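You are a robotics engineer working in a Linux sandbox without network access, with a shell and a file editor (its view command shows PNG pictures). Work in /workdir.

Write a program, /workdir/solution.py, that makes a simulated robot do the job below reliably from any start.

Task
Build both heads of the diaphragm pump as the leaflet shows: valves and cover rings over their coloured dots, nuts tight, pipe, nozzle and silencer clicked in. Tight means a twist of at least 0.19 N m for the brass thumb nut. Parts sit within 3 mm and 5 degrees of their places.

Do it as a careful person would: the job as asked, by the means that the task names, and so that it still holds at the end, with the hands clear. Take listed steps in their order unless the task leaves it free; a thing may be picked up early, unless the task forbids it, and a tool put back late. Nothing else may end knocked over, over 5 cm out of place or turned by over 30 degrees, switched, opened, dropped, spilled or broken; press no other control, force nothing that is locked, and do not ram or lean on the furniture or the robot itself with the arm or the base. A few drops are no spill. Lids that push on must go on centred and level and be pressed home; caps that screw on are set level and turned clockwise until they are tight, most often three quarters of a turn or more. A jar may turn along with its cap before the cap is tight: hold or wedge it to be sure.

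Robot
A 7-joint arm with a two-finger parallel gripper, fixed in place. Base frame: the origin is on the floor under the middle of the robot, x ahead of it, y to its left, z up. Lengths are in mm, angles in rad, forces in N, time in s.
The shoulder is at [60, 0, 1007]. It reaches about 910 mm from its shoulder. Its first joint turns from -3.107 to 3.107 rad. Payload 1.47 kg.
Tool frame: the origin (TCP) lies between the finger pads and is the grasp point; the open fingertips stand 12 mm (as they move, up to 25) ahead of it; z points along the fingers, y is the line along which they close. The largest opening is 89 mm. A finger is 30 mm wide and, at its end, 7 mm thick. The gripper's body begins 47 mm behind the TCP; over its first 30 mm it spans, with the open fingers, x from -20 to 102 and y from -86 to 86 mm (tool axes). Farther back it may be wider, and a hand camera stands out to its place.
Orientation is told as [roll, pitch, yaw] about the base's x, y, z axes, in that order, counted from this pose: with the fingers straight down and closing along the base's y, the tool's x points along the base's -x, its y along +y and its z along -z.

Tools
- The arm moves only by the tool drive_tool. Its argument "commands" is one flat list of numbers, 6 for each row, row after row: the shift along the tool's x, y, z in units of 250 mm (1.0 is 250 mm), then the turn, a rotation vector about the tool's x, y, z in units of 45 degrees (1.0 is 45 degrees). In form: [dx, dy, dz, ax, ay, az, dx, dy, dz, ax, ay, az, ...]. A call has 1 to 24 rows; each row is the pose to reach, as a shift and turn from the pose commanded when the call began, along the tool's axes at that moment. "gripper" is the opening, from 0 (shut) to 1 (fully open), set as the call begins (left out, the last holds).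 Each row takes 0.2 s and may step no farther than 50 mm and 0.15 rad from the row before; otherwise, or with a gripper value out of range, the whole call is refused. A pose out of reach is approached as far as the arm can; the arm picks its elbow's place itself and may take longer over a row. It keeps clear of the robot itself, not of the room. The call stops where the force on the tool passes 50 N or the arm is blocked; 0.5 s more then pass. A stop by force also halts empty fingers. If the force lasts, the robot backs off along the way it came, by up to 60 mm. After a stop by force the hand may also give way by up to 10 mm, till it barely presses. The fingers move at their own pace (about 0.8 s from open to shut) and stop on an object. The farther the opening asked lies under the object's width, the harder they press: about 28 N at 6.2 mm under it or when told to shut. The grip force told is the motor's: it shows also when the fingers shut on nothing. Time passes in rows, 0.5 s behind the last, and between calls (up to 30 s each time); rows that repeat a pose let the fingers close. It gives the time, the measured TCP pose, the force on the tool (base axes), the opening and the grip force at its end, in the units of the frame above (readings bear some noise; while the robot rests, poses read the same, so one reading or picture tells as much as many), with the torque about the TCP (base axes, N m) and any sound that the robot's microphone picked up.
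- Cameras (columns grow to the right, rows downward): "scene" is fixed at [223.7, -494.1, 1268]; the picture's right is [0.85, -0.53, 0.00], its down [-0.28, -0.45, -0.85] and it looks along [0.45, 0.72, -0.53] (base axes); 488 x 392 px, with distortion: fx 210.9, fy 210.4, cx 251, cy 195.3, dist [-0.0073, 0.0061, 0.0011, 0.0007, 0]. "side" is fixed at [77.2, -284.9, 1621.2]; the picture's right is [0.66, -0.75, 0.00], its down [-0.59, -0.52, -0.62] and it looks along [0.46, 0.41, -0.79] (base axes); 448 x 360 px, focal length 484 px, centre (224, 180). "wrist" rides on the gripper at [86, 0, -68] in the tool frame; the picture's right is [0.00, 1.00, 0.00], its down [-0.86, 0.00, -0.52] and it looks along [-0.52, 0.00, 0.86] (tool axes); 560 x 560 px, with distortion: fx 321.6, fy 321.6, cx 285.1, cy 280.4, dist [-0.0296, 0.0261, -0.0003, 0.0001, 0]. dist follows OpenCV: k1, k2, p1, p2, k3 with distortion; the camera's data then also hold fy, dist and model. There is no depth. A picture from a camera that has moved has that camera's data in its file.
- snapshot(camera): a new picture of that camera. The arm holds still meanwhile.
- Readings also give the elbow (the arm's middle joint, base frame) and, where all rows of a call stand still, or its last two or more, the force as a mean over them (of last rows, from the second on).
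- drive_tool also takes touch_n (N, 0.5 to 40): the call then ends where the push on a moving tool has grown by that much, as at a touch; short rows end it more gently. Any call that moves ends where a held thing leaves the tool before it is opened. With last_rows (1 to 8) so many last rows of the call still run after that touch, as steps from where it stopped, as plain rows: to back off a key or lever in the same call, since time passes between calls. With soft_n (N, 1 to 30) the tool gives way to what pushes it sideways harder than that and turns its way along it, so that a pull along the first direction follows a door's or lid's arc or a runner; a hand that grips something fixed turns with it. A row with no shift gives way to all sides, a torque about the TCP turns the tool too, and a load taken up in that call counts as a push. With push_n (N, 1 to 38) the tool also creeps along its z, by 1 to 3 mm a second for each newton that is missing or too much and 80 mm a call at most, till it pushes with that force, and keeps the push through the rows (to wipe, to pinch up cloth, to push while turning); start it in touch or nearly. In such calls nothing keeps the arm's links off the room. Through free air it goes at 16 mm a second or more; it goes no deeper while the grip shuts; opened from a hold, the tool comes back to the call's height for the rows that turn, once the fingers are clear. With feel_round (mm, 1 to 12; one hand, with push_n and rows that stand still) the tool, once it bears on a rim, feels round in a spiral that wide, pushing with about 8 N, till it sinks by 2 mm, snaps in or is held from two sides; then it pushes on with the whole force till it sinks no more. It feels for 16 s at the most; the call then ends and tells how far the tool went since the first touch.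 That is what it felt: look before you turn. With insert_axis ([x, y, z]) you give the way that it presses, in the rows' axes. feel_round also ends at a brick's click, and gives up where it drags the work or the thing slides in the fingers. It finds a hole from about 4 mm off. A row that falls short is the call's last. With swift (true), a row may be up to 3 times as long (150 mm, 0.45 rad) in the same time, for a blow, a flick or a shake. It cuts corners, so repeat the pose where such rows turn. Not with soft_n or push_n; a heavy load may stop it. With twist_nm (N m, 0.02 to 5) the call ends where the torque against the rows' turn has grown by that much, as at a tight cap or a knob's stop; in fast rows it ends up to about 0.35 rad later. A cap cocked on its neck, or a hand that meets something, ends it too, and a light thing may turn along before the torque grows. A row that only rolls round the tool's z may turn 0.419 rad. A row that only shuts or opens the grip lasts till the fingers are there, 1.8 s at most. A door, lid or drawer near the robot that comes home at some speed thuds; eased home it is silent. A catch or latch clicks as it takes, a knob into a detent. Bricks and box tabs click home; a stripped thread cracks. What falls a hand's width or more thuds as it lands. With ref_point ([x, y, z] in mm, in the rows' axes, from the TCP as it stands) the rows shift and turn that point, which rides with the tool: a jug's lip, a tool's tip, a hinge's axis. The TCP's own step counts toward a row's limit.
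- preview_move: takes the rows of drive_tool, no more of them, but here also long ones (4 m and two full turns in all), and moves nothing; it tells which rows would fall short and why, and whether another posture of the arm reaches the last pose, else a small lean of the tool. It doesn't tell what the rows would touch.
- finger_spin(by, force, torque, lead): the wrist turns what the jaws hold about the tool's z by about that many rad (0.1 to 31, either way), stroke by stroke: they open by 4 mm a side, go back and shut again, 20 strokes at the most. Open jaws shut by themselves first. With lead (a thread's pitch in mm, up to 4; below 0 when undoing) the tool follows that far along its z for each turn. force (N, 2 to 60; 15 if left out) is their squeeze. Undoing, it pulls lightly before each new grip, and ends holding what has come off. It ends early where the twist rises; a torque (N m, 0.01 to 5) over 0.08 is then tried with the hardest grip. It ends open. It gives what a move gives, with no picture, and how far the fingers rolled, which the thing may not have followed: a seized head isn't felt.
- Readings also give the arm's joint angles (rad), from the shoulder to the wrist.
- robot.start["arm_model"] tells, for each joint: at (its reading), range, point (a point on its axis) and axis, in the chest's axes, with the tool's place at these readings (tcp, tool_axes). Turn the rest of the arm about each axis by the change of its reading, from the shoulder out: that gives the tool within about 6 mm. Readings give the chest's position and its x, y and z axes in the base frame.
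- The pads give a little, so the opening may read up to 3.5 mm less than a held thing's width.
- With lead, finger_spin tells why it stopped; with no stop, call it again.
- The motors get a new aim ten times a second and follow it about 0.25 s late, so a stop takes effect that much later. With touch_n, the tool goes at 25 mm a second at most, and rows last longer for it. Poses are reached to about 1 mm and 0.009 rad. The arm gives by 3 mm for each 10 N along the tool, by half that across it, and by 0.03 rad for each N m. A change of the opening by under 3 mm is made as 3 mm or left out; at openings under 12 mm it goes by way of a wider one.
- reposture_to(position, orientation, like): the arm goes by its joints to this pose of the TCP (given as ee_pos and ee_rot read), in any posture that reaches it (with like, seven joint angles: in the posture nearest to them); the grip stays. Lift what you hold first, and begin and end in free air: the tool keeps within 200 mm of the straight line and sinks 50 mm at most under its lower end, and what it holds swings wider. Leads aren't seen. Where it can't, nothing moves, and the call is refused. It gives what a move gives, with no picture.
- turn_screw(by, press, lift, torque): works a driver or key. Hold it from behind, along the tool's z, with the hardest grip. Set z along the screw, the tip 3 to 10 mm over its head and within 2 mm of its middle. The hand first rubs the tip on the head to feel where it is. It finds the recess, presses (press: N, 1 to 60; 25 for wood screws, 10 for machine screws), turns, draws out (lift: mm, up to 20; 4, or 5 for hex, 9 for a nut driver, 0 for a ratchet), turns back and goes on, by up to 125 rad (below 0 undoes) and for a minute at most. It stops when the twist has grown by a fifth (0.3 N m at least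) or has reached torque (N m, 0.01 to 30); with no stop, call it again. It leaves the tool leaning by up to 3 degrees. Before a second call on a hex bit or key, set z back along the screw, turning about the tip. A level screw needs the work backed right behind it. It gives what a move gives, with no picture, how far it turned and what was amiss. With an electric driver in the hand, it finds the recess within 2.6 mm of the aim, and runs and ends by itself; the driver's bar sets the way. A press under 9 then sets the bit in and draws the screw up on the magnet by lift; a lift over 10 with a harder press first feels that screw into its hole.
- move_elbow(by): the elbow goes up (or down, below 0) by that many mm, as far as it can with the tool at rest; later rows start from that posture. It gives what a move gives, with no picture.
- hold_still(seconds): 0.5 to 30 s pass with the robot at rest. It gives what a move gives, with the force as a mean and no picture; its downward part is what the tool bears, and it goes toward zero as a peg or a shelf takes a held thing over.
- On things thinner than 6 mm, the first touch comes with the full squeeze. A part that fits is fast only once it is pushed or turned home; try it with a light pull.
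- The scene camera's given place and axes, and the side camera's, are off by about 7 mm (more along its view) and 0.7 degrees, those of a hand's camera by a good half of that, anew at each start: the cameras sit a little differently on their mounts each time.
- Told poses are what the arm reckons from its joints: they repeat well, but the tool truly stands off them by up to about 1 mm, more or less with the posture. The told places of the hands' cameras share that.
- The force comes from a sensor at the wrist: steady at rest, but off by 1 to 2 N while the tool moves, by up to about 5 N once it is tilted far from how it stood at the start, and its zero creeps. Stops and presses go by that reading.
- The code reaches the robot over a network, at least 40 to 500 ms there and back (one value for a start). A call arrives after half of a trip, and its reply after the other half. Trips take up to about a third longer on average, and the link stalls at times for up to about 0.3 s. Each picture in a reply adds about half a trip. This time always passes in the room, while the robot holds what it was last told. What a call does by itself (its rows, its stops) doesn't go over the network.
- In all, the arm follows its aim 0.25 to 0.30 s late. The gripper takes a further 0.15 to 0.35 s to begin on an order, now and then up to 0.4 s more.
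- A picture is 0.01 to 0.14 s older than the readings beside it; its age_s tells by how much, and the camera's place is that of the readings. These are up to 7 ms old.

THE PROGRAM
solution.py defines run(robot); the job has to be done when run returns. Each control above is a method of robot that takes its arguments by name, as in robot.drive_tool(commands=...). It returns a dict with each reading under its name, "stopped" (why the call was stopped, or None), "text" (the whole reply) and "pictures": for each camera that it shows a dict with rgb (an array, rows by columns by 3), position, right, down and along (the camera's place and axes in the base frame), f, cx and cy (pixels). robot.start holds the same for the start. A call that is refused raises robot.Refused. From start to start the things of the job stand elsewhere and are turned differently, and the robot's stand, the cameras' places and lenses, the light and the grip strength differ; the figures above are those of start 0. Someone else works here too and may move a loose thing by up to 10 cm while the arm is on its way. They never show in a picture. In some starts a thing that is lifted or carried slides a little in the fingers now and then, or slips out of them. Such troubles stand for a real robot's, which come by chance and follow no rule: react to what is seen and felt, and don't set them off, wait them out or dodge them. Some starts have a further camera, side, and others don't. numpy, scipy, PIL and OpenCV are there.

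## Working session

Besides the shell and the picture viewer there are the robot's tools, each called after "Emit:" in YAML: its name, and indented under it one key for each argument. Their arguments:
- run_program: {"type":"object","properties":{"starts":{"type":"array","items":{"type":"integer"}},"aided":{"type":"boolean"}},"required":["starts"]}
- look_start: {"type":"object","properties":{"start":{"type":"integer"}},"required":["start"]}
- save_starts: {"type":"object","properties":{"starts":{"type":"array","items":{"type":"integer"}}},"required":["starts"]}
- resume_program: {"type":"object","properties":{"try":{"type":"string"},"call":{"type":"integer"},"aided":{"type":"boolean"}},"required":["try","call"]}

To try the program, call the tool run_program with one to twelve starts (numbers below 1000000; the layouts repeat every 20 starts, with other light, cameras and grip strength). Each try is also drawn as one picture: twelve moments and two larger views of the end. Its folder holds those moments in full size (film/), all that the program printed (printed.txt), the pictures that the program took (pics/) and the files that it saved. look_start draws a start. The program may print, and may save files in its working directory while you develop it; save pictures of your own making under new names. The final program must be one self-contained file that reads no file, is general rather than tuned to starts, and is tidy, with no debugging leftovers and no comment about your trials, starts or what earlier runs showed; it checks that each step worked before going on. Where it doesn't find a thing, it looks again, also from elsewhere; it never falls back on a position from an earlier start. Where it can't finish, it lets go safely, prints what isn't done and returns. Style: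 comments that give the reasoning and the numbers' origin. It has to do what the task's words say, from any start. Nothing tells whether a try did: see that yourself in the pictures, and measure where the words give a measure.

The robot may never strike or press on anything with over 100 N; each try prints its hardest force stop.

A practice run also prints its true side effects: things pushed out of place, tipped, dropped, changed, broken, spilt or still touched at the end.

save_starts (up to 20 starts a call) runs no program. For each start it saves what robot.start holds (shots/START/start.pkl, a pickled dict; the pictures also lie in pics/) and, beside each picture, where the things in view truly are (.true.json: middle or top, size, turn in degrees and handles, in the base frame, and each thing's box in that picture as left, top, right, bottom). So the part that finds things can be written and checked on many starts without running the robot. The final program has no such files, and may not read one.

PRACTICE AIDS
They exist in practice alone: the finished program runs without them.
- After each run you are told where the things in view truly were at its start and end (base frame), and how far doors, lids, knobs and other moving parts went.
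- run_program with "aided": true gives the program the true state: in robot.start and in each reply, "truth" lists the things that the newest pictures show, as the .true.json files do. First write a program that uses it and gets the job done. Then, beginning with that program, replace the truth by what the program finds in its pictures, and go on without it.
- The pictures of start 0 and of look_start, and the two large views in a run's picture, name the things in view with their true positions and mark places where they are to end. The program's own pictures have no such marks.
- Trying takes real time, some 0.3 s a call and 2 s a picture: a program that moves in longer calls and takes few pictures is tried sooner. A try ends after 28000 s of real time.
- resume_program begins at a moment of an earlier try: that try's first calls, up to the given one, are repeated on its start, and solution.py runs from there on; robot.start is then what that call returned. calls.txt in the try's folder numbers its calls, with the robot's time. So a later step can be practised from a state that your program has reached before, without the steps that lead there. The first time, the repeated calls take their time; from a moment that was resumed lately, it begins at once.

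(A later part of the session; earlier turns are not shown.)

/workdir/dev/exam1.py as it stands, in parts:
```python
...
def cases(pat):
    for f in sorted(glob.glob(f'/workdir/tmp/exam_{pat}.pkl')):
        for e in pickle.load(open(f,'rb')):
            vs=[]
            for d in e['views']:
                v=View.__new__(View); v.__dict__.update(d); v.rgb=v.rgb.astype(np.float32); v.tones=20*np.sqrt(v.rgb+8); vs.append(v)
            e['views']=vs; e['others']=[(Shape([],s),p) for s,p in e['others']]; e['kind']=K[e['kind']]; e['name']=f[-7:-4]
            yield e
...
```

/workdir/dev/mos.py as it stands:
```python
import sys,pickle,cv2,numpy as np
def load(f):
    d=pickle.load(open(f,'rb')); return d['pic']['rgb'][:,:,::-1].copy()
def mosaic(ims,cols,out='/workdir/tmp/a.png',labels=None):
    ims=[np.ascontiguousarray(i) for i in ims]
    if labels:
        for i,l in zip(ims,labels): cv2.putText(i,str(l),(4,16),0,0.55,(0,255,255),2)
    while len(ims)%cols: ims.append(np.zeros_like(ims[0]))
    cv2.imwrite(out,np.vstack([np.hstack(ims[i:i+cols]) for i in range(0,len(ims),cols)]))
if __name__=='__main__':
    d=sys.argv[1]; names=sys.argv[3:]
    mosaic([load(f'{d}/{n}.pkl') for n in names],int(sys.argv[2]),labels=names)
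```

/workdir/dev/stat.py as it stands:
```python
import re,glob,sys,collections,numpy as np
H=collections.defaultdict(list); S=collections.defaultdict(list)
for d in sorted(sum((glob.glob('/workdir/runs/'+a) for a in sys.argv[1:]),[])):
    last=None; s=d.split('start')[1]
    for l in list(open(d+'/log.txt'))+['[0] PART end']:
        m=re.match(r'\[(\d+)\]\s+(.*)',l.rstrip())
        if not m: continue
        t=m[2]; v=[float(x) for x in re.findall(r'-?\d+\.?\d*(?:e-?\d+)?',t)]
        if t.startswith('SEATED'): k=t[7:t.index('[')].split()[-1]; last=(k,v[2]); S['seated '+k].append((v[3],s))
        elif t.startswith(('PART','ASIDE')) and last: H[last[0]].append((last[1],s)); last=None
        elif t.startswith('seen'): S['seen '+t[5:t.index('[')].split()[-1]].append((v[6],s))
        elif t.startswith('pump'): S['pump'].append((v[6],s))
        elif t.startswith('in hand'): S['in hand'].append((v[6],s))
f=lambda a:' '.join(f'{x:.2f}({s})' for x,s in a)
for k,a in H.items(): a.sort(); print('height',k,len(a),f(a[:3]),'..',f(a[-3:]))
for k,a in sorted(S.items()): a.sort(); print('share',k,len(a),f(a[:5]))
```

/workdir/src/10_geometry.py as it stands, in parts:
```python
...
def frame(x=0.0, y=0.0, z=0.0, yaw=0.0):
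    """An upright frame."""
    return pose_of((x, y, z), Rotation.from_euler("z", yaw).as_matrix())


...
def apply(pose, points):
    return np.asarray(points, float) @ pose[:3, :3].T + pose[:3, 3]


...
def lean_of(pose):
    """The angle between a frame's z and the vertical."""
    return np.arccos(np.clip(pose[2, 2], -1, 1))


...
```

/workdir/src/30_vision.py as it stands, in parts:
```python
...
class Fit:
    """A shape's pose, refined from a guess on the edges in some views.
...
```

```bash
cd /workdir && sed -n 1,290p src/70_building.py
```

```text
# ---------------------------------------------------------------------------
# Building the pump
# ---------------------------------------------------------------------------

# Where the camera looks down from: distance from the shoulder, bearing in
# degrees and the last joint's angle. Near the robot the hand is turned
# sideways, so that the fingers don't hide the bench's front edge.
SURVEY = [(400, 62, 1.3), (310, 22, 1.3), (310, -12, -1.3), (400, -42, -1.3),
          (610, -28, 0), (610, -3, 0), (610, 22, 0), (610, 47, 0)]
SURVEY_HEIGHT = 470.0
# Views of the crankcase from all round: distance, the last joint's angle and pitch.
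CALIBRATION = [(260, -1.6, 0.54), (230, -1.9, -0.1), (230, 0, 0), (240, 1.9, -0.1), (230, 1.6, 0.5)]
# Views of a fallen part from four sides and from above: the last joint's angle and pitch.
ALL_ROUND = [(-2.3, -0.2), (-0.8, -0.2), (0.8, -0.2), (1.5, 0.5), (2.3, -0.2)]
ROOM = 18                       # mm kept from things on the way; three times what a swing may stray
TOLERANCE = 3.0                 # mm: the task's
# N m, call by call: a third over what the task calls tight. The pads slip
# at about 0.3; where they do so sooner, a tenth over will do.
NUT_TORQUES = (0.25, 0.25, 0.25, 0.25, 0.21)
SNAP_FORCE = 47.0               # N: push fits take up to 45, and the arm stops at 50
PATIENCE = 20                   # moves in a row that fit no part; a trouble counts as three


class Builder:
    def __init__(self, robot):
        self.robot, self.arm, self.bench = robot, Arm(robot), Bench()
        self.part, self.grip = None, None       # the part in the fingers, and how it was taken
        self.held = None                        # its pose in the tool frame
        self.surveys, self.free_force = 0, np.zeros(3)

    # -- Getting about ------------------------------------------------------

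    def moving_points(self, pose):
        points = arm_points(pose, self.arm.gap)
        return np.vstack([points, apply(pose @ self.held, self.part.kind.shape.skin)]) if self.part else points

    def clear_height(self, pose, things):
        """The tool's height, from this pose upward, at which the hand and its part pass clear of things.

        An empty hand keeps over the pump. A part is carried low, so that it wouldn't fall
        far, but higher than any loose part, since those may have been moved.
        """
        floor = self.bench.z + (COVER_H + 10 if self.part else assembly_of(self.bench.fitted).top + 20)
        pose = raised(pose, max(floor - self.moving_points(pose)[:, 2].min(), 0))
        while clearance(self.moving_points(pose), things, ROOM) < ROOM:
            pose = raised(pose, 15)
        return pose[2, 3]

    def rise(self):
        arm = self.arm
        height = self.clear_height(arm.pose, self.bench.things())
        if height > arm.position[2] + 1:
            arm.go(within_reach(at_height(arm.aim, height)), 25)

    def corners_to(self, goal, level):
        """The way on the level. The hand straightens if its lean would strain the arm, and keeps off the leaflet."""
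        def way():
            return [pose for ends in zip(corners, corners[1:]) for pose in path_between(*ends, 30)][:-1]

        corners = [within_reach(at_height(pose, level)) for pose in (self.arm.aim, goal)]
        if not all(map(is_easy, way())):
            corners[1:1] = [within_reach(tool_pose(pose[:3, 3], tool_angles(pose)[0])) for pose in corners]
        leaflets, middle = [(LEAFLET, pose) for pose in self.bench.leaflets], len(corners) // 2
        if any(clearance(self.moving_points(pose), leaflets, 15) < 15 for pose in way()):
            corners[middle:middle] = [drawn_in(pose, max(radius_of(pose) - 480, 0))
                                      for pose in corners[middle - 1:middle + 1]]
        return corners

    def travel(self, goal, gap=None):
        """Up, across in steps that rise before what is in the way, and gently down to goal."""
        arm, things = self.arm, self.bench.things()
        self.rise()
        if gap is not None:
            arm.set_gap(gap)
        level = arm.position[2] if self.part else self.clear_height(at_height(arm.pose, self.bench.z), things)
        corners = self.corners_to(goal, level)
        for last, corner in zip(corners, corners[1:]):
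            for pose in path_between(last, corner, 15):
                height = self.clear_height(at_height(pose, level), things)
                if height > level + 1:
                    if apart(arm.aim, last) > 5 or np.abs(arm.aim - last)[:3, :3].max() > 0.05:
                        arm.glide(within_reach(at_height(last, level)))
                    arm.go(within_reach(at_height(last, height)), 25)
                last, level = pose, max(level, height)
            arm.glide(within_reach(at_height(corner, level)))
        arm.go(goal, 20, touch_n=LIGHT_TOUCH + 1.5)

    # -- Looking ------------------------------------------------------------

    def survey(self):
        """Maps the bench, and searches for the parts that are lost."""
        bench, views = self.bench, self.survey_views()
        correction = bench.find_case(views, self.arm.correction)
        if not bench.is_measured:
            self.calibrate(correction)
            for view in views:
                view.camera = view.told @ self.arm.correction
        bench.find_tray(views)
        if bench.first_views:
            bench.check_parts(views)
        else:
            bench.find_parts(views)
        check_map(self)  #DEV
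        for part in list(bench.lost):
            for foot in bench.likely_feet(views, part)[:4]:
                if self.examine(part, foot):
                    break
                bench.searched.append(foot)

    def survey_views(self):
        """Each further survey looks from somewhat different places."""
        arm = self.arm
        nearer, turn = ((0, 0), (45, 9), (-25, -9))[self.surveys % 3]
        self.surveys += 1
        poses = []
        for radius, degrees, wrist in SURVEY:
            angle = np.radians(degrees + turn)
            point = np.r_[SHOULDER[:2] + (radius - nearer) * np.array([np.cos(angle), np.sin(angle)]), self.bench.z]
            poses.append(aimed_at(point, SURVEY_HEIGHT, wrist, 0.54))
        self.rise()
        arm.glide(within_reach(tool_pose((*arm.position[:2], poses[0][2, 3]), tool_angles(arm.pose)[0])))
        arm.set_gap(0)
        views = []
        for pose in poses:
            arm.swing(pose)
            views.append(arm.look())
        return views

    def calibrate(self, correction):
        """Measures the wrist camera's mount and the bench's height on the crankcase."""
        arm, bench = self.arm, self.bench
        arm.set_gap(FULL_GAP)
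        views = []
        for distance, wrist, pitch in CALIBRATION:
            arm.glide(aimed_at(bench.case[:3, 3] + (0, 0, 80), distance, wrist, pitch))
            views.append(arm.look())
        correction, case, share = calibrate(views, CASE, bench.case, correction, 20)
        log("calibrated", correction[:3, 3], case[:3, 3], np.degrees(yaw_of(case)), share)  #DEV
        if share < 0.6:
            raise Trouble("the camera could not be calibrated")
        arm.correction, bench.z, bench.case = correction, case[2, 3], frame(*case[:3, 3], yaw_of(case))
        bench.is_measured = True

    def look_round(self, foot, kind):
        """Close views from all round, each as near as the hand can get over a part that may stand on end."""
        views, obstacles = [], self.bench.obstacles()
        for wrist, pitch in ALL_ROUND:
            for distance in np.arange(150 + 2 * kind.radius, 400, 25):
                pose = aimed_at(foot + (0, 0, kind.radius / 2), distance, wrist, pitch)
                points = arm_points(pose, FULL_GAP)
                if (is_easy(pose) and points[:, 2].min() > foot[2] + 2 * kind.radius + ROOM
                        and clearance(points, obstacles, ROOM) == ROOM):
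                    self.travel(pose, FULL_GAP)
                    views.append(self.arm.look())
                    break
        return views

    def examine(self, part, foot):
        """Looks for a lost part near foot and measures how it lies. Returns whether it is there."""
        bench, kind = self.bench, part.kind
        views = self.look_round(foot, kind)
        if len(views) < 2:
            return False
        fit = locate(views, kind, foot, bench.z, bench.obstacles(), bench.middles())
        pose = settled(kind, fit.pose, bench.z)
        if kind.is_plate and not colours_suit(views, kind, pose):
            pose = pose @ frame(yaw=PI)
        is_there = (fit.share > 0.6 and fit.count > 40 and colours_suit(views, kind, pose)
                    and is_vacant(apply(pose, kind.middle), bench.middles()))
        log("EXAMINED", kind.name, foot, apply(pose, kind.middle), np.degrees(lean_of(pose)), fit.share, fit.count, len(views), is_there)  #DEV
        for view in views[:2]: overlay(view, [(kind.shape, pose, bench.obstacles())], f"examined{views.index(view)}")  #DEV
        if is_there:
            bench.leave(part, pose)
        return is_there

    def measure_held(self, view):
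        """Measures how the held part has slid along the fingers. Returns whether it was seen.

        It may also tip about the line between the pads. One view can hardly
        tell that from its distance, so a tip counts only if it suits clearly better.
        """
        pads = inverse(self.held) @ frame(z=tip_reach(self.arm.gap) - 4)
        straight, tipped = (max((Fit([view], self.part.kind.shape, view.tool @ frame(z=slide) @ self.held,
                                     [0.08, 0.1, 2, 0.002, tip, 0.004], pivot=pads) for slide in (0, 3, 6, 9)),
                                key=lambda fit: fit.share) for tip in (0.002, 0.1))
        fit = tipped if tipped.share > straight.share + 0.12 else straight
        shape = self.part.kind.shape; log("  tipped?", tipped.step * DEG, tipped.share, straight.share)  #DEV
        log("in hand", (inverse(view.tool) @ fit.pose - self.held)[:3, 3], fit.step[3:] * 57.3, fit.share, fit.count)  #DEV
        if fit.share < 0.5: overlay(view, [(shape, fit.pose, ())], "askew")  #DEV
        if fit.share > 0.4:
            self.held = inverse(view.tool) @ fit.pose
        return fit.share > 0.25

    def measure_seat(self, view, seat, others):
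        """The seat's pose. Blocks and covers have 0.7 mm of play on the studs, so their holes are measured too."""
        bench = self.bench
        whole = Fit([view], assembly_of(bench.fitted), bench.case, [3, 3, 0.7, 0, 0, 0.02], others,
                    reaches=(8, 5, 3, 2, 1.5))
        log("pump", whole.step * DEG, whole.share, whole.count)  #DEV
        if whole.share < 0.4:
            overlay(view, [(assembly_of(bench.fitted), whole.pose, others)], "nocase")  #DEV
            raise Trouble("the crankcase is no longer where it was seen")
        bench.case = at_height(whole.pose, bench.z)
        origins, spread = [], [0.6, 0.6, 0, 0, 0, 0.004]
        for guide in seat.guides:
            rest = assembly_of(other for other in bench.fitted if other is not guide)
            fit = Fit([view], guide.kind.shape, whole.pose @ guide.pose, spread, [(rest, whole.pose), *others],
                      reaches=(3, 2, 1.5))
            origins.append(apply(fit.pose, seat.offset - guide.offset))
            log("guide", fit.step * DEG, fit.share, fit.count)  #DEV
        if not seat.guides:
            rest = [(other.kind.shape, whole.pose @ other.pose) for other in bench.fitted]
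            whole = Fit([view], CASE, whole.pose, spread, rest + list(others), reaches=(3, 2, 1.5))
            origins.append(apply(whole.pose, seat.offset))
            log("guide", whole.step * DEG, whole.share, whole.count)  #DEV
        return frame(*np.mean(origins, axis=0), yaw_of(whole.pose))

    def measure_seated(self, part, seat):
        """Measures a part that has been left in its seat. Returns its height over it."""
        bench, shape, view = self.bench, part.kind.shape, self.arm.look()
        target = self.measure_seat(view, seat, [(shape, part.pose)])
        others = [(assembly_of(bench.fitted), target @ inverse(seat.pose))]
        fit = max((Fit([view], shape, raised(target, lift), [0.4, 0.4, 3, 0, 0, 0.005], others) for lift in (0, 4, 8)),
                  key=lambda fit: fit.share)
        height = fit.pose[2, 3] - target[2, 3]
        log("SEATED", seat.kind.name, fit.step[:2], height, fit.share, fit.count)  #DEV
        if fit.share < 0.5 or abs(height) > seat.rest + 2: overlay(view, [(shape, fit.pose, others)], "seated")  #DEV
        is_seen = fit.share >= 0.4 and colours_suit([view], part.kind, fit.pose)
        if not is_seen or not -TOLERANCE < height < seat.rest + TOLERANCE:
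            bench.lose(part, part.pose)
            raise Trouble(f"the {part.kind.name} does not sit right")
        part.pose = fit.pose
        return height

    # -- Taking and leaving -------------------------------------------------

    def pick(self, part, grip, pose):
        """Takes the part, whose frame is at pose, and lifts it off the bench or out of its pocket."""
        arm, hover = self.arm, grip.retreat(pose, HOVER) @ pose @ grip.tool
        self.travel(hover, grip.opening)
        try:
            pose = self.close_on(part, grip, pose)
        except Trouble:
            self.bench.lose(part, pose)
            arm.set_gap(grip.opening)
            arm.move(hover, 5, touch_n=8)
            raise
        self.bench.take(part)
        self.part, self.grip, self.held = part, grip, inverse(arm.pose) @ pose
        part.pose, part.is_fast, arm.holds = pose, False, True
        arm.go(raised(arm.aim, part.kind.below + 6), 4)

    def close_on(self, part, grip, pose):
        """Measures the part from where the hand hovers, and grips it. Returns its pose in the shut fingers."""
        arm, kind, others = self.arm, part.kind, self.bench.obstacles(part)
        pivot, turn = level_pivot(kind, pose), 0 if part.is_upright and not kind.period else 0.05
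        views = [arm.look()]
        seen = Fit(views, kind.shape, pose, [4, 4, 0, 0, 0, turn], others, pivot, (12, 7, 4, 2, 1.5))
        log("seen", kind.name, seen.step * DEG, seen.share, seen.count, "grip", np.round(tool_angles(grip.tool), 2), grip.opening)  #DEV
        if seen.share < 0.5 or not colours_suit(views, kind, seen.pose):
            overlay(views[0], [(kind.shape, seen.pose, others)], "unseen")  #DEV
            raise Trouble(f"the {kind.name} is no longer where it was seen")
        grasp = seen.pose @ grip.tool
        arm.go(grip.retreat(seen.pose, 8) @ grasp, 5, touch_n=LIGHT_TOUCH)
        # Low grips come within 2 mm of the bench, so the fingers may touch it at the very end.
        if arm.move(grasp, 4, touch_n=LIGHT_TOUCH) and np.linalg.norm(arm.position - grasp[:3, 3]) > 2:
            raise Trouble(f"the fingers met something on their way to the {kind.name}")
        # Two views from different heights tell the part's height, which one alone would mix up with its x.
        views.append(arm.look())
        seen = Fit(views, kind.shape, seen.pose, [1, 1, 0.7, 0, 0, turn], others, pivot)
        arm.set_gap(0)
        log("gripped", seen.step * DEG, seen.share, arm.gap, arm.force)  #DEV
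        if abs(arm.gap - grip.width) > 3.5:
            raise Trouble(f"the fingers missed the {kind.name}")
        # The fingers push the part along the line on which they close.
        along_fingers = inverse(seen.pose) @ frame(*apply(seen.pose, kind.middle), tool_angles(arm.pose)[0])
        closed = Fit([arm.look()], kind.shape, seen.pose, [1, 2, 0, 0, 0, turn], others, along_fingers)
        log("closed", closed.step * DEG, closed.share)  #DEV
        return closed.pose

    def let_go(self):
        """Opens just enough to draw back, and does so till the part can be seen."""
        arm, part = self.arm, self.part
        self.bench.leave(part, arm.pose @ self.held)
        self.part, arm.holds = None, False
        arm.set_gap(self.grip.release)
        arm.go(self.grip.retreat(part.pose, HOVER + 7) @ arm.aim, 10)
```

```bash
cd /workdir && sed -n 290,560p src/70_building.py; cat dev/exam1.py dev/devhead.py
```

```text
    def put_down(self, pose):
        """Sets the held part on the bench, by touch."""
        try:
            self.travel(raised(pose @ inverse(self.held), 15))
        except Trouble:
            self.bench.barred += [pose] if self.arm.holds else []
            raise
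        self.measure_held(self.arm.look())
        self.free_force = self.arm.force
        self.arm.move(raised(pose @ inverse(self.held), -3), 1, touch_n=LIGHT_TOUCH)
        log("put down", (self.arm.pose @ self.held - pose)[:3, 3], self.arm.force)  #DEV
        self.relax()
        self.let_go()

    def move_aside(self, part):
        """Takes a part to a free spot and turns it toward upright; or a neighbour, if that keeps the fingers off it."""
        bench, wanted = self.bench, part
        for part in [wanted] + bench.neighbours(wanted):
            plan = bench.plan_aside(part)
            if plan:
                break
        else:
            return self.push_out(wanted)
        grip, start, end = plan
        log("ASIDE", part.kind.name, start[:2, 3], end[:2, 3], np.degrees([lean_of(start), lean_of(end)]))  #DEV
        is_sure = part.is_upright and grip.is_upright and lean_of(end) < 0.01 and not part.kind.below
        self.pick(part, grip, start)
        self.put_down(end)
        part.pose = settled(part.kind, part.pose, bench.z)
        if not is_sure:
            self.find_again(part, part.pose)

    def push_out(self, part):
        """Slides a part that no grip gets at away from what it lies against."""
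        arm, push = self.arm, self.bench.plan_push(part)
        if not push:
            raise Trouble(f"the fingers can't get at the {part.kind.name}")
        start, end = push
        log("PUSH", part.kind.name, start[:3, 3], end[:3, 3], np.degrees(tool_angles(start)))  #DEV
        self.travel(raised(start, 2 * part.kind.radius), 0)
        pose = part.pose
        self.bench.lose(part, pose)
        arm.move(start, 4, touch_n=LIGHT_TOUCH)
        if arm.position[2] < start[2, 3] + 3:
            arm.move(at_height(end, arm.position[2]), 3, touch_n=8)
        pushed = frame(*(arm.position - start[:3, 3])[:2])
        arm.go(raised(frame(*3 * unit(start[:3, 3] - end[:3, 3])) @ arm.aim, 10), 5)
        self.find_again(part, pushed @ pose)

    def find_again(self, part, pose):
        """Measures a part that has been left at about that pose."""
        self.bench.lose(part, pose)
        if not self.examine(part, foot_of(part.kind, pose)):
            raise Trouble(f"the {part.kind.name} did not stay where it was put")

    # -- Fitting ------------------------------------------------------------

    def lower_into(self, goal, seat):
        """Feeds the held part into its guide, till it rests over goal. Returns whether it has got that far."""
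        arm = self.arm

        def height():
            return arm.position[2] - goal[2, 3]

        arm.go(raised(goal, seat.entry + 3), 4, touch_n=LIGHT_TOUCH)
        self.free_force = arm.force
        arm.move(raised(goal, seat.entry - 4), 0.7, touch_n=LIGHT_TOUCH)
        log("entered", arm.position - goal[:3, 3], arm.force - self.free_force)  #DEV
        if not arm.reply["stopped"]:
            if height() > 20:
                arm.move(raised(goal, 15), 3, touch_n=8)
            arm.move(raised(goal, seat.rest - 4), 1, touch_n=6)
            log("lowered", arm.position - goal[:3, 3], arm.force - self.free_force)  #DEV
        if height() > seat.rest + 2:
            down = arm.pose[:3, :3].T @ [0, 0, -1]
            arm.drive([arm.aim] * 3, push_n=8, feel_round=3, insert_axis=down.tolist())
            log("felt", arm.position - goal[:3, 3], arm.force - self.free_force)  #DEV
        if height() > seat.rest + 2:
            self.press(16, height())
        return height() < seat.rest + 2

    def press(self, limit, travel):
        """Pushes down harder and harder, till something snaps or up to limit N or travel mm.

        The arm bows outward under load, so the aim gives way to the side force.
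        """
        arm = self.arm
        lowest, snaps = arm.position[2] - travel, arm.snaps
        for _ in range(40):
            push = arm.force - self.free_force
            if (arm.snaps > snaps or push[2] > limit - 1 or arm.position[2] < lowest
                    or arm.shift([*GIVE[:2] * push[:2], -min(1.3, GIVE[2] * (limit - push[2]))])):
                break
        log("pressed", arm.snaps > snaps, arm.position[2] - lowest - travel, arm.force - self.free_force)  #DEV
        self.relax()

    def relax(self):
        """Takes the load off the hand, so that it doesn't jump when it opens."""
        for _ in range(4):
            push = self.arm.force - self.free_force
            if np.linalg.norm(push) < 3:
                return
            self.arm.shift(0.9 * GIVE * push)

    def press_from_above(self, part):
        """Presses on the part's top with shut fingers, where the pads would slide. Returns whether it snapped in."""
        arm, hover, snaps = self.arm, self.arm.aim, self.arm.snaps
        arm.set_gap(0)
        for x in (0, -28, 28) if part.kind is PIPE else (0,):
            if arm.snaps == snaps:
                top = apply(part.pose, (x, 0, part.kind.shape.top))
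                touching = pose_of(top, hover[:3, :3]) @ frame(z=-tip_reach(0))
                arm.go(raised(touching, 8), 5, touch_n=LIGHT_TOUCH)
                self.free_force = arm.force
                arm.move(raised(touching, -4), 1, touch_n=LIGHT_TOUCH)
                self.press(SNAP_FORCE, 8)
                arm.go(raised(touching, 20), 10)
        arm.set_gap(part.kind.width + 26)
        arm.go(hover, 10)
        part.pressings += 1
        return arm.snaps > snaps

    def tighten(self, nut, grip):
        """Spins the nut down its 1 mm thread; about six turns take it to the cover."""
        arm, hover = self.arm, self.arm.aim
        over_stud = tool_pose(apply(nut.pose, (0, 0, grip.tool[2, 3])), tool_angles(hover)[0])
        arm.go(over_stud, 4, touch_n=LIGHT_TOUCH)
        for torque in NUT_TORQUES:
            stopped = arm.note(self.robot.finger_spin(by=20, force=25, torque=torque, lead=1.0))
            log("spin", arm.position, arm.position - over_stud[:3, 3], arm.reply["ft_torque"], extra(arm.reply))  #DEV
            if stopped:
                break
        arm.go(at_height(arm.aim, hover[2, 3]), 10)
        arm.glide(hover)
        return "torque" in (stopped or "")

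    def fit_part(self, part, plan):
        """Takes a part to its seat, and lowers it in by sight and touch."""
        arm, kind, seat = self.arm, part.kind, plan.sites[1].seat
        log("PART", kind.name, seat.offset, plan.cost, arm.reply["clock"])  #DEV
        self.pick(part, plan.grip, plan.poses[0])
        turned, snaps = inverse(plan.sites[1].pose) @ plan.poses[1], arm.snaps
        hover = raised(plan.poses[1] @ inverse(self.held), seat.entry + 20)
        self.travel(hover)
        for _ in range(3):
            # One picture shows both the part and its seat, so the camera's errors cancel.
            view = arm.look()
            if not self.measure_held(view):
                raise Trouble(f"the {kind.name} hangs askew in the fingers")
            goal = self.measure_seat(view, seat, [(kind.shape, view.tool @ self.held)]) @ turned @ inverse(self.held)
            if self.lower_into(goal, seat):
                break
            log("RETRY", arm.position[2] - goal[2, 3])  #DEV
            arm.go(at_height(arm.pose, goal[2, 3] + seat.entry + 3), 4)
            arm.go(hover, 10, touch_n=8)
        else:
            raise Trouble(f"the {kind.name} would not go in")
        if kind in PLUGS and arm.snaps == snaps:
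            # The fingertips bear on the nozzle's collar; on the others they slip at about 22 N.
            self.press(SNAP_FORCE if kind is NOZZLE else 17, arm.position[2] - goal[2, 3] + 4)
        part.is_fast = arm.snaps > snaps
        self.relax()
        self.let_go()
        self.finish(part, seat, plan.grip)

    def finish(self, part, seat, grip):
        """With the hand hovering over a part in its seat: makes it fast if need be, and checks that it is home."""
        height = self.measure_seated(part, seat)
        if seat.rest and not part.is_fast:
            part.is_fast = self.tighten(part, grip) if part.kind is NUT else self.press_from_above(part)
            height = self.measure_seated(part, seat)
        # A snap tells more surely than the picture, which may put a plug 3 mm too high.
        # A plug that has twice borne more than any push fit takes was home already.
        has_snapped = part.is_fast and part.kind in PLUGS
        is_firm = part.is_fast or part.pressings > 1 or not seat.rest
        if not (has_snapped or is_firm and height < TOLERANCE):
            part.is_fast = False
            raise Trouble(f"the {part.kind.name} is not home")
        self.bench.take(part)
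        self.bench.fitted.append(seat)

    # -- The whole job ------------------------------------------------------

    def do_next(self):
        """One move: finishes a part that is in its seat already, makes room, or fits the next part."""
        bench = self.bench
        for part in bench.loose:
            seat = bench.seat_under(part)
            plan = Plan([bench.seat_site(seat, part)]) if seat else None
            if plan and plan.grip:
                log("RIGHT THERE", part.kind.name)  #DEV
                pose = at_height(plan.poses[0], part.pose[2, 3])
                self.travel(plan.grip.retreat(pose, HOVER + 7) @ pose @ plan.grip.tool, plan.grip.opening)
                return self.finish(part, seat, plan.grip)
        part, plan = None if bench.fitted else bench.crowded_part(), None
        if part is None:
            part, plan = bench.choose()
        return self.fit_part(part, plan) if plan else self.move_aside(part)

    def free_the_hand(self):
        """After a trouble: a part that is still held is put on a free spot. Either way it has to be looked for."""
        arm, bench, part = self.arm, self.bench, self.part
        if not part:
            return
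        arm.holds = False
        arm.note(self.robot.hold_still(seconds=1.5), arm.aim)
        if arm.gap > EMPTY_GAP:
            arm.holds = True
            place = bench.place_for(part, self.grip, resting(part.kind, pose_of((0, 0, 0), part.pose[:3, :3])))
            self.put_down(part.pose if place is None else place)
            bench.lose(part, part.pose)
        else:
            self.part = None
            bench.lose(part, arm.pose @ self.held)
            # Till the fingers have been opened, the robot would stop the next move for the loss.
            arm.set_gap(self.grip.release)

    def leave_off(self):
        """Sets down whatever is still held, and takes the hand well clear."""
        arm = self.arm
        if arm.holds:
            arm.move(at_height(arm.pose, self.bench.z), 5, touch_n=LIGHT_TOUCH)
            self.let_go()
        self.part = None
        self.rise()
        arm.go(within_reach(raised(arm.aim, 80)))

    def build(self):
        bench, setbacks, is_mapped = self.bench, 0, False
        while bench.open_seats() and setbacks < PATIENCE:
            done = len(bench.fitted)
            try:
                if not is_mapped:
                    self.free_the_hand()
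                    self.survey()
                    is_mapped = True
                self.do_next()
                setbacks = 0 if len(bench.fitted) > done else setbacks + 1
            except (Trouble, self.robot.Refused) as trouble:
                print(f"Trouble: {trouble}. Looking again.")
                log("TROUBLE", trouble)  #DEV
                dev_trouble(self)  #DEV
                setbacks, is_mapped = setbacks + 3, False
        try:
            self.leave_off()
        except (Trouble, self.robot.Refused) as trouble:
            print(f"The hand may not be clear: {trouble}.")
        for seat in (seat for step in bench.steps for seat in step if seat not in bench.fitted):
            print(f"Not done: the {seat.kind.name} at ({seat.offset[0]:.0f}, {seat.offset[1]:.0f}) on the crankcase.")


def run(robot):
    robot = Recorder(robot)  #DEV
    Builder(robot).build()
import sys,time; sys.path.insert(0,'/workdir/dev')
import off
from off import *
K={k.name:k for k in (GREEN_VALVE,RED_VALVE,NUT,BLOCK,BLUE_COVER,SILVER_COVER,PIPE,NOZZLE,SILENCER,DIAPHRAGM)}
def cases(pat):
    for f in sorted(glob.glob(f'/workdir/tmp/exam_{pat}.pkl')):
        for e in pickle.load(open(f,'rb')):
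            vs=[]
            for d in e['views']:
                v=View.__new__(View); v.__dict__.update(d); v.rgb=v.rgb.astype(np.float32); v.tones=20*np.sqrt(v.rgb+8); vs.append(v)
            e['views']=vs; e['others']=[(Shape([],s),p) for s,p in e['others']]; e['kind']=K[e['kind']]; e['name']=f[-7:-4]
            yield e
if __name__=='__main__':
  for i,e in enumerate(cases(sys.argv[1])):
    if i%int(sys.argv[3])!=int(sys.argv[2]) or (e['share']<0.45 and e['name']=='174'): continue
    k=e['kind']; L=[]; off.log=lambda *a:L.append(a[-1]); t0=time.time()
    f=locate(e['views'],k,e['foot'],e['z'],e['others'],e['taken']); m=apply(f.pose,k.middle)
    print(e['name'],e['call'],k.name,'old',apply(e['pose'],k.middle).round(1),round(np.degrees(lean_of(e['pose']))),round(e['share'],2),'new',[(x[0].round(1).tolist()[2],)+x[1:] for x in L[0]],'->',round(np.degrees(lean_of(f.pose))),'' if is_vacant(m,e['taken']) else 'TAKEN',flush=True)
import pickle as _pk, numpy as _np, cv2 as _cv2, time as _time
_np.set_printoptions(precision=2,suppress=True,linewidth=250)
_LAST=[None]; _LOG=open('log.txt','w'); _REC=[]; _N=[0]; _PICS=[0]
def log(*a):
    print(f'[{len(_REC)}]',*[round(float(x),3) if isinstance(x,(float,_np.floating)) else x for x in a],file=_LOG,flush=True)
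def extra(reply):
    std=('clock','ee_pos','ee_rot','contact_force','ft_torque','finger_gap','grasp_force','joint angles','elbow','chest','joints allow','truth','stops so far','mean force')
    return ' | '.join(l.replace('the force on the tool changed by as much as was asked','TOUCH').split('; the commanded')[0] for l in reply['text'].split('\n') if not l.startswith(std))
class Recorder:
    def __init__(s,robot):
        s._r=robot; s.start=robot.start; s.Refused=robot.Refused; s._f=open('rec.pkl','wb'); s._save('start',{},robot.start)
    def _save(s,n,kw,o):
        q=dict(o); q['pictures']={c:{**p,'rgb':_cv2.imencode('.png',p['rgb'])[1]} for c,p in o['pictures'].items() if c=='wrist'}
        _pk.dump((n,kw,q),s._f); s._f.flush()
    def __getattr__(s,n):
        def f(**kw):
            t=_time.time(); o=getattr(s._r,n)(**kw); o['wall']=(t,_time.time()); _LAST[0]=o; _REC.append(n); s._save(n,kw,o); return o
        return f
def overlay(view,items,name,size=280):
    im=_cv2.resize(view.rgb.astype('uint8')[:,:,::-1],None,fx=2,fy=2,interpolation=_cv2.INTER_CUBIC)
    for shape,pose,others in items:
        for u in view.edges_of(shape,pose,others)[1]: _cv2.circle(im,tuple(int(a) for a in (u+.5)*2),1,(255,0,255),-1)
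    _cv2.imwrite(f'o{len(_REC):04d}_{name}.jpg',im,[_cv2.IMWRITE_JPEG_QUALITY,88])
DEG=_np.array([1,1,1,57.3,57.3,57.3])
import os as _os
def check_map(b): log('map',[(p.kind.name[:6],p.pose[:2,3].round().tolist()) for p in b.bench.loose if p.pocket is None],b.arm.reply['clock'],_time.process_time())
def dev_trouble(b):
    try: overlay(View(b.robot.snapshot(camera="wrist")["pictures"]["wrist"],b.arm.gap,b.arm.correction),[],"trouble")
    except Exception as e: log('no picture',e)
```

```bash
cd /workdir && ls tmp/exam_* && cat dev/off.py | head -40 && cat > dev/exam2.py <<'EOF'
import sys; sys.path.insert(0,'/workdir/dev')
from exam1 import *
for e in cases('*'):
    k=e['kind']
    if e['share']<0.45: continue
    f=Fit(e['views'],k.shape,e['pose'],[1]*6,e['others'],reaches=())
    out=[]
    for d in (3,6):
        out.append(np.mean([Fit(e['views'],k.shape,frame(x,y,0)@e['pose'],[1]*6,e['others'],reaches=()).share for x,y in product((-d,d),repeat=2)]))
    print(e['name'],e['call'],k.name,apply(e['pose'],k.middle).round(),round(np.degrees(lean_of(e['pose']))),'logged %.2f now %.2f n %d'%(e['share'],f.share,f.count),'chance',np.round(out,2),'diff %.2f'%(e['share']-out[0]))
EOF
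python3 dev/exam2.py
```

```text
tmp/exam_025_start144.pkl
tmp/exam_025_start151.pkl
tmp/exam_025_start153.pkl
tmp/exam_026_start160.pkl
tmp/exam_026_start165.pkl
tmp/exam_026_start171.pkl
tmp/exam_026_start174.pkl
tmp/exam_026_start175.pkl
tmp/exam_027_start180.pkl
tmp/exam_027_start181.pkl
tmp/exam_027_start188.pkl
tmp/exam_027_start192.pkl
tmp/exam_027_start193.pkl
tmp/exam_027_start194.pkl
tmp/exam_027_start196.pkl
tmp/exam_027_start198.pkl
import glob,pickle,sys,os,cv2,numpy as np
np.set_printoptions(precision=2,suppress=True,linewidth=200)
sys.path.insert(0,'/workdir/dev')
from mos import mosaic
def log(*a): pass
def extra(r): return ''
def overlay(*a,**k): pass
for _f in sorted(glob.glob('/workdir/src/*.py')): exec(compile(open(_f).read(),_f,'exec'))
def rundir(n): return glob.glob(f'/workdir/runs/{int(n):03d}_*')[0]
def loadrec(n):
    out=[]; f=open(rundir(n)+'/rec.pkl','rb')
    while True:
        try: out.append(pickle.load(f))
        except EOFError: return out
def picof(rec,i):
    p=dict(rec[i][2]['pictures']['wrist']); p['rgb']=cv2.imdecode(p['rgb'],1); return p
def viewof(rec,i,corr=np.eye(4)):
    j=i
    while 'finger_gap' not in rec[j][2]: j-=1
    return View(picof(rec,i),rec[j][2]['finger_gap'],corr)
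def draw(view,items,k=3,box=None,size=None):
    im=cv2.resize(view.rgb.astype('uint8')[:,:,::-1],None,fx=k,fy=k,interpolation=cv2.INTER_CUBIC)
    for it in items:
        for u in view.edges_of(*it)[1]: cv2.circle(im,tuple(int(a) for a in (u+.5)*k),1,(255,0,255),-1)
    if box: x,y,w=[int(k*b) for b in box]; im=im[max(y,0):y+w,max(x,0):x+w]
    return cv2.resize(im,(size,size),interpolation=cv2.INTER_AREA) if size else im
D=np.array([1,1,1,57.3,57.3,57.3])
def loadrun(d):
    out=[]; f=open(glob.glob('/workdir/runs/'+d)[0]+'/rec.pkl','rb')
    while True:
        try: out.append(pickle.load(f))
        except EOFError: return out
def survey_views(s):
    rec=loadrun((f'0[01][09]_start{s}' if s<40 else f'015_start{s}')); return [viewof(rec,i) for i,r in enumerate(rec) if r[0]=='snapshot']
160 394 green valve [717. 360. 732.] 1 logged 0.71 now 0.71 n 987 chance [0.25 0.14] diff 0.46
165 826 nozzle [671. 178. 730.] 99 logged 0.83 now 0.83 n 870 chance [0.4  0.32] diff 0.42
165 902 nozzle [ 598. -139.  730.] 89 logged 0.82 now 0.82 n 884 chance [0.32 0.31] diff 0.50
165 990 nozzle [ 601. -139.  744.] 0 logged 0.82 now 0.82 n 811 chance [0.34 0.25] diff 0.48
165 1084 nozzle [677. -27. 730.] 90 logged 0.91 now 0.91 n 859 chance [0.33 0.32] diff 0.59
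165 1150 nozzle [ 598. -139.  730.] 89 logged 0.82 now 0.82 n 884 chance [0.32 0.28] diff 0.50
165 1240 nozzle [ 600. -140.  744.] 0 logged 0.88 now 0.88 n 812 chance [0.34 0.26] diff 0.54
171 485 silver cover [ 720. -264.  734.] 0 logged 0.89 now 0.89 n 1976 chance [0.26 0.19] diff 0.63
174 455 green valve [540. 695. 736.] 146 logged 0.51 now 0.51 n 439 chance [0.25 0.25] diff 0.26
174 599 green valve [547. 688. 730.] 143 logged 0.50 now 0.50 n 477 chance [0.24 0.33] diff 0.26
174 987 green valve [548. 689. 729.] 149 logged 0.50 now 0.50 n 435 chance [0.27 0.32] diff 0.23
174 1193 green valve [549. 369. 749.] 66 logged 0.48 now 0.48 n 243 chance [0.25 0.2 ] diff 0.24
174 1307 green valve [540. 675. 732.] 72 logged 0.45 now 0.45 n 629 chance [0.24 0.27] diff 0.21
174 1451 green valve [540. 699. 738.] 132 logged 0.51 now 0.51 n 414 chance [0.39 0.32] diff 0.12
174 1621 green valve [547. 700. 730.] 143 logged 0.49 now 0.49 n 399 chance [0.19 0.29] diff 0.30
175 249 valve block [ 499. -316.  731.] 0 logged 0.98 now 0.98 n 1295 chance [0.16 0.12] diff 0.81
180 206 valve block [482. -31. 733.] 0 logged 0.86 now 0.86 n 1337 chance [0.16 0.14] diff 0.70
180 659 thumb nut [468. 288. 729.] 0 logged 0.82 now 0.82 n 664 chance [0.25 0.19] diff 0.57
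181 341 diaphragm [ 416. -116.  788.] 3 logged 0.65 now 0.65 n 308 chance [0.26 0.22] diff 0.39
181 443 diaphragm [ 232. -139.  740.] 89 logged 0.60 now 0.60 n 728 chance [0.52 0.53] diff 0.08
181 482 diaphragm [ 416. -116.  788.] 1 logged 0.59 now 0.59 n 572 chance [0.27 0.21] diff 0.32
181 679 diaphragm [588. -80. 733.] 179 logged 0.76 now 0.76 n 765 chance [0.29 0.21] diff 0.47
181 747 diaphragm [360. 139. 732.] 180 logged 0.85 now 0.85 n 934 chance [0.21 0.13] diff 0.64
181 831 diaphragm [352. 152. 733.] 31 logged 0.76 now 0.76 n 1282 chance [0.32 0.24] diff 0.44
181 1401 thumb nut [645. 198. 730.] 178 logged 0.65 now 0.65 n 616 chance [0.28 0.24] diff 0.36
181 1479 thumb nut [ 502. -263.  729.] 178 logged 0.69 now 0.69 n 787 chance [0.3  0.24] diff 0.39
181 1559 thumb nut [ 503. -255.  734.] 89 logged 0.73 now 0.73 n 761 chance [0.3  0.23] diff 0.43
181 1636 thumb nut [ 500. -260.  730.] 1 logged 0.87 now 0.87 n 673 chance [0.23 0.22] diff 0.63
188 245 valve block [ 607. -120.  732.] 0 logged 0.94 now 0.94 n 1416 chance [0.13 0.11] diff 0.81
192 326 red valve [467. 266. 731.] 0 logged 0.85 now 0.85 n 990 chance [0.23 0.1 ] diff 0.63
192 531 green valve [559. 423. 728.] 90 logged 0.77 now 0.77 n 1021 chance [0.21 0.15] diff 0.55
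192 594 green valve [480. 335. 728.] 90 logged 0.80 now 0.80 n 1033 chance [0.16 0.12] diff 0.65
192 672 green valve [420. 124. 731.] 180 logged 0.85 now 0.85 n 987 chance [0.22 0.12] diff 0.63
192 1012 thumb nut [802. 306. 727.] 1 logged 0.78 now 0.78 n 451 chance [0.2  0.15] diff 0.58
192 1105 thumb nut [ 540. -159.  728.] 1 logged 0.81 now 0.81 n 674 chance [0.17 0.15] diff 0.64
193 246 valve block [ 428. -292.  732.] 0 logged 0.95 now 0.95 n 1409 chance [0.15 0.11] diff 0.80
193 455 green valve [539.  43. 728.] 90 logged 0.84 now 0.84 n 637 chance [0.32 0.32] diff 0.52
193 577 green valve [573.  61. 728.] 90 logged 0.81 now 0.81 n 828 chance [0.33 0.34] diff 0.48
193 653 green valve [ 440. -261.  728.] 89 logged 0.87 now 0.87 n 1039 chance [0.3  0.27] diff 0.58
193 739 green valve [ 441. -264.  731.] 1 logged 0.84 now 0.84 n 977 chance [0.23 0.1 ] diff 0.61
194 359 red valve [ 343. -288.  731.] 180 logged 0.88 now 0.88 n 984 chance [0.31 0.17] diff 0.57
194 689 thumb nut [397.  16. 725.] 2 logged 0.71 now 0.71 n 666 chance [0.32 0.3 ] diff 0.39
194 769 thumb nut [397.  16. 725.] 4 logged 0.68 now 0.68 n 666 chance [0.34 0.29] diff 0.34
194 871 thumb nut [ 492. -175.  846.] 175 logged 0.71 now 0.71 n 703 chance [0.3  0.27] diff 0.41
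194 942 thumb nut [382. -17. 733.] 88 logged 0.69 now 0.69 n 758 chance [0.33 0.25] diff 0.35
194 1026 thumb nut [ 540. -300.  728.] 1 logged 0.88 now 0.88 n 676 chance [0.26 0.23] diff 0.62
196 355 green valve [474. 257. 731.] 180 logged 0.78 now 0.78 n 990 chance [0.25 0.12] diff 0.53
198 383 green valve [277. 440. 731.] 0 logged 0.77 now 0.77 n 988 chance [0.21 0.1 ] diff 0.56
198 463 green valve [277. 440. 731.] 1 logged 0.76 now 0.76 n 987 chance [0.22 0.1 ] diff 0.55
```

```bash
cd /workdir && cat dev/ed.py && python3 dev/stat.py '027_*' && python3 dev/stat.py '026_*' && grep -h "   check " runs/027_*/log.txt | awk '{print $(NF-1)}' | sort -n | head -30 | tr '\n' ' '; echo; grep -h "] seen" runs/02[4-7]_*/log.txt | sed 's/.*\] \([0-9.]*\) \([0-9]*\) grip.*/\1/' | sort -n | head -50 | tr '\n' ' '
```

```text
def sub(f,a,b,n=1):
    f='/workdir/src/'+[x for x in __import__('os').listdir('/workdir/src') if x.startswith(str(f))][0]
    s=open(f).read(); assert s.count(a)>=1,(f,a); open(f,'w').write(s.replace(a,b) if n==0 else s.replace(a,b,n))
height diaphragm 24 -0.40(196) -0.17(182) -0.17(188) .. 0.57(193) 0.71(197) 0.75(180)
height block 24 -0.91(194) -0.81(197) -0.69(182) .. 0.40(194) 0.44(188) 0.53(196)
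height valve 48 -0.54(192) -0.34(196) -0.30(196) .. 0.91(180) 1.31(189) 1.34(199)
height cover 24 -1.30(180) -1.19(197) -1.14(194) .. 0.39(197) 0.48(193) 0.50(188)
height nut 49 -3.29(194) -0.71(182) -0.57(194) .. 0.64(197) 0.70(188) 0.70(192)
height pipe 12 0.62(194) 1.22(181) 1.25(180) .. 2.10(182) 2.24(189) 2.33(196)
height nozzle 12 -1.93(193) -1.25(182) -0.95(194) .. 0.27(188) 1.20(198) 1.37(180)
height silencer 12 -1.59(180) -1.14(193) -1.02(194) .. 0.04(189) 0.05(199) 0.08(192)
share in hand 235 0.50(198) 0.54(198) 0.55(198) 0.56(181) 0.57(194)
share pump 479 0.54(194) 0.55(196) 0.58(192) 0.58(194) 0.58(192)
share seated block 24 0.80(180) 0.81(189) 0.82(192) 0.82(189) 0.83(198)
share seated cover 24 0.76(180) 0.78(198) 0.80(182) 0.80(197) 0.81(196)
share seated diaphragm 24 0.78(182) 0.79(198) 0.79(198) 0.80(196) 0.85(197)
share seated nozzle 12 0.71(182) 0.73(198) 0.79(197) 0.80(180) 0.81(192)
share seated nut 97 0.73(198) 0.74(192) 0.75(198) 0.79(199) 0.80(194)
share seated pipe 24 0.64(196) 0.68(198) 0.69(198) 0.69(197) 0.70(192)
share seated silencer 21 0.62(192) 0.65(198) 0.67(180) 0.68(192) 0.71(198)
share seated valve 48 0.68(198) 0.69(198) 0.71(192) 0.73(197) 0.77(196)
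share seen block 30 0.01(188) 0.09(180) 0.11(193) 0.79(180) 0.79(182)
share seen cover 30 0.73(198) 0.73(182) 0.76(180) 0.76(188) 0.77(188)
share seen diaphragm 28 0.00(181) 0.80(181) 0.83(197) 0.85(199) 0.85(198)
share seen nozzle 12 0.86(192) 0.86(199) 0.86(181) 0.93(194) 0.94(182)
share seen nut 67 0.48(194) 0.54(194) 0.55(181) 0.62(197) 0.63(198)
share seen pipe 12 0.62(192) 0.64(198) 0.67(197) 0.68(181) 0.70(188)
share seen silencer 12 0.81(182) 0.82(198) 0.83(180) 0.85(196) 0.86(197)
share seen valve 60 0.01(196) 0.01(192) 0.05(194) 0.47(198) 0.47(198)
height diaphragm 22 -0.56(170) -0.46(162) -0.42(167) .. 0.51(160) 0.56(171) 0.76(174)
height block 22 -0.93(170) -0.71(167) -0.68(165) .. 0.26(174) 0.66(174) 0.71(171)
height valve 43 -0.23(166) -0.17(164) -0.08(163) .. 1.39(160) 1.43(170) 1.43(170)
height cover 20 -1.15(162) -1.04(170) -0.80(163) .. 0.49(167) 0.63(170) 0.66(165)
height nut 40 -0.55(162) -0.52(171) -0.48(162) .. 0.32(162) 0.33(175) 0.47(167)
height pipe 10 1.36(166) 1.51(164) 1.52(170) .. 2.24(165) 2.34(160) 2.77(171)
height nozzle 10 -0.62(171) -0.45(166) 0.11(175) .. 1.54(160) 1.55(162) 2.74(164)
height silencer 10 -1.14(167) -0.99(166) -0.91(171) .. -0.18(170) -0.15(164) 0.40(175)
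share in hand 200 0.59(164) 0.60(174) 0.62(174) 0.62(164) 0.63(174)
share pump 414 0.53(166) 0.54(166) 0.57(163) 0.58(163) 0.59(164)
share seated block 22 0.78(174) 0.80(174) 0.83(167) 0.83(160) 0.83(162)
share seated cover 20 0.80(160) 0.86(162) 0.87(171) 0.87(164) 0.87(175)
share seated diaphragm 22 0.79(174) 0.80(174) 0.88(167) 0.88(170) 0.89(166)
share seated nozzle 14 0.62(162) 0.68(162) 0.71(162) 0.80(165) 0.81(164)
share seated nut 80 0.80(167) 0.81(162) 0.82(163) 0.82(162) 0.83(166)
share seated pipe 20 0.75(160) 0.77(175) 0.78(160) 0.79(175) 0.80(162)
share seated silencer 16 0.79(160) 0.81(162) 0.85(164) 0.86(166) 0.87(164)
share seated valve 43 0.68(164) 0.73(174) 0.75(163) 0.77(166) 0.77(171)
share seen block 23 0.02(175) 0.81(174) 0.86(174) 0.90(160) 0.90(170)
share seen cover 29 0.75(174) 0.78(160) 0.79(166) 0.79(161) 0.81(164)
share seen diaphragm 22 0.85(174) 0.87(174) 0.90(160) 0.91(171) 0.91(160)
share seen nozzle 16 0.64(165) 0.70(165) 0.78(165) 0.82(165) 0.89(162)
share seen nut 49 0.71(164) 0.71(160) 0.73(175) 0.74(167) 0.75(167)
share seen pipe 10 0.69(165) 0.70(164) 0.71(175) 0.71(160) 0.72(162)
share seen silencer 10 0.89(175) 0.90(160) 0.91(171) 0.91(162) 0.92(164)
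share seen valve 48 0.02(160) 0.39(174) 0.59(160) 0.74(175) 0.75(174)
0.695 0.7 0.714 0.729 0.739 0.755 0.76 0.767 0.768 0.772 0.775 0.776 0.776 0.778 0.78 0.781 0.783 0.783 0.785 0.786 0.787 0.792 0.792 0.793 0.793 0.794 0.794 0.797 0.797 0.802 
0.0 0.005 0.007 0.009 0.018 0.024 0.048 0.088 0.113 0.385 0.468 0.472 0.479 0.543 0.551 0.558 0.588 0.604 0.617 0.619 0.631 0.632 0.635 0.641 0.644 0.649 0.662 0.665 0.666 0.668 0.671 0.678 0.685 0.694 0.696 0.698 0.698 0.698 0.7 0.7 0.701 0.701 0.704 0.707 0.708 0.708 0.71 0.71 0.711 0.711 
```

```bash
cd /workdir && grep -n -B6 -A6 "] seen.* 0.385 " runs/026_start174/log.txt | cut -c1-220; grep -n "seen thumb" runs/027_start194/log.txt runs/027_start181/log.txt | cut -c1-200; ls runs/026_start174/*unseen*
```

```text
453-[372]    swing [454.98 573.7  892.85] [-0.36 -0.42  0.24] 25.5 [-0.03  0.01  0.07 -0.01 -0.06  0.    0.02] 579.4 
454-[373]    swing [481.78 611.4  893.85] [ 0.31 -0.66 -0.13] 25.5 [ 0.01  0.   -0.02 -0.01  0.02  0.   -0.01] 580.6 
455-[374]    swing [507.68 649.5  895.45] [ 0.08 -0.51  0.1 ] 25.5 [-0.03  0.01  0.06 -0.01 -0.06  0.    0.02] 582.0 
456-[375]    swing [534.28 687.6  897.35] [ 0.55 -0.36  0.63] 25.5 [-0.01  0.01  0.02 -0.01 -0.03  0.01  0.01] 583.1 
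457-[376]    drive 7 {'touch_n': 6.0} [533.28 688.   782.85] [-0.45  0.04 -0.11] [-1.8 -0.9 -0.8] 25.5 [ 0.11  0.9  -0.86] 
458-[378]     offset [-0.04 -1.16  0.82  0.36 -0.97 -0.18]
459:[378] seen green valve [ 1.95 -1.48 -0.    0.    0.   -0.  ] 0.385 175 grip [ 1.57  0.75 -0.  ] 26
460-[379]    drive 1 {'gripper': 0.29213483146067415} [533.28 688.   782.95] [-0.45  0.04 -0.01] [-2.  -0.7 -0.6] 25.5 [ 0.11  0.9  -0.86] 
461-[380]    drive 2 {'touch_n': 8} [533.28 688.   782.95] [-0.45  0.04 -0.01] [-2.  -1.  -0.9] 25.5 [ 0.11  0.9  -0.86] 
462-[380] TROUBLE the green valve is no longer where it was seen
463-[382]    drive 6 {} [533.48 688.1  895.75] [-0.25  0.14 -0.37] [-1.9 -0.6 -0.6] 25.5 [ 0.05  0.97 -0.75] 
464-[383]    swing [492.67 629.1  959.85] [-0.45 -0.01  0.  ] 25.5 [-0.02  0.    0.03  0.01 -0.03 -0.01  0.02] 595.9 
465-[384]    swing [ 452.47  570.5  1024.05] [-0.04  0.23  0.48] 25.5 [ 0.02  0.   -0.02 -0.    0.02  0.   -0.01] 597.2 
runs/027_start194/log.txt:664:[557] seen thumb nut [ 0.41  0.07 -0.   -0.    0.   -0.  ] 0.794 133 grip [1.57 0.   0.  ] 37
runs/027_start194/log.txt:722:[606] seen thumb nut [ 0.56  0.05  0.    0.    0.   -0.  ] 0.795 134 grip [1.57 0.   0.  ] 37
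runs/027_start194/log.txt:811:[697] seen thumb nut [-0.22  0.17 -0.    0.   -0.   -0.  ] 0.479 133 grip [1.57 0.   0.  ] 37
runs/027_start194/log.txt:891:[777] seen thumb nut [ 0.17 -0.78  0.   -0.   -0.   -0.  ] 0.543 134 grip [1.57 0.   0.  ] 37
runs/027_start194/log.txt:998:[877] seen thumb nut [-0.12  1.09 -0.   -0.    0.    0.  ] 0.662 135 grip [-1.57  0.34 -3.14] 37
runs/027_start194/log.txt:1071:[949] seen thumb nut [ 0.18  1.16 -0.   -0.    0.   -0.15] 0.903 134 grip [1.57 1.2  0.  ] 37
runs/027_start194/log.txt:1156:[1034] seen thumb nut [ 0.35 -0.1   0.    0.    0.    0.  ] 0.802 133 grip [1.57 0.   0.  ] 37
runs/027_start194/log.txt:1209:[1078] seen thumb nut [ 0.19  0.33  0.    0.   -0.    0.  ] 0.785 134 grip [1.57 0.   0.  ] 37
runs/027_start194/log.txt:1264:[1124] seen thumb nut [ 0.2   0.04  0.    0.   -0.    0.  ] 0.863 134 grip [1.57 0.   0.  ] 37
runs/027_start181/log.txt:1287:[1179] seen thumb nut [ 0.23  0.52  0.   -0.   -0.    0.  ] 0.749 136 grip [1.57 0.   0.  ] 37
runs/027_start181/log.txt:1344:[1226] seen thumb nut [ 1.41  0.81 -0.    0.    0.    0.  ] 0.84 136 grip [1.57 0.   0.  ] 37
runs/027_start181/log.txt:1403:[1275] seen thumb nut [ 0.87 -0.44 -0.   -0.   -0.    0.  ] 0.806 136 grip [1.57 0.   0.  ] 37
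runs/027_start181/log.txt:1463:[1326] seen thumb nut [ 0.56  1.15  0.   -0.   -0.    0.  ] 0.811 136 grip [1.57 0.   0.  ] 37
runs/027_start181/log.txt:1544:[1409] seen thumb nut [ 0.    0.92 -0.   -0.   -0.    0.  ] 0.551 158 grip [-1.57  0.04  3.14] 37
runs/027_start181/log.txt:1630:[1494] seen thumb nut [ 1.16 -0.05 -0.    0.    0.    0.  ] 0.632 171 grip [-1.57 -1.06 -3.14] 37
runs/027_start181/log.txt:1702:[1565] seen thumb nut [-0.06  1.94  0.    0.   -0.    0.66] 0.809 133 grip [1.57 1.2  0.  ] 37
runs/027_start181/log.txt:1781:[1644] seen thumb nut [ 0.07  0.48  0.    0.    0.   -0.  ] 0.851 135 grip [1.57 0.   0.  ] 37
runs/026_start174/o0378_unseen.jpg
```

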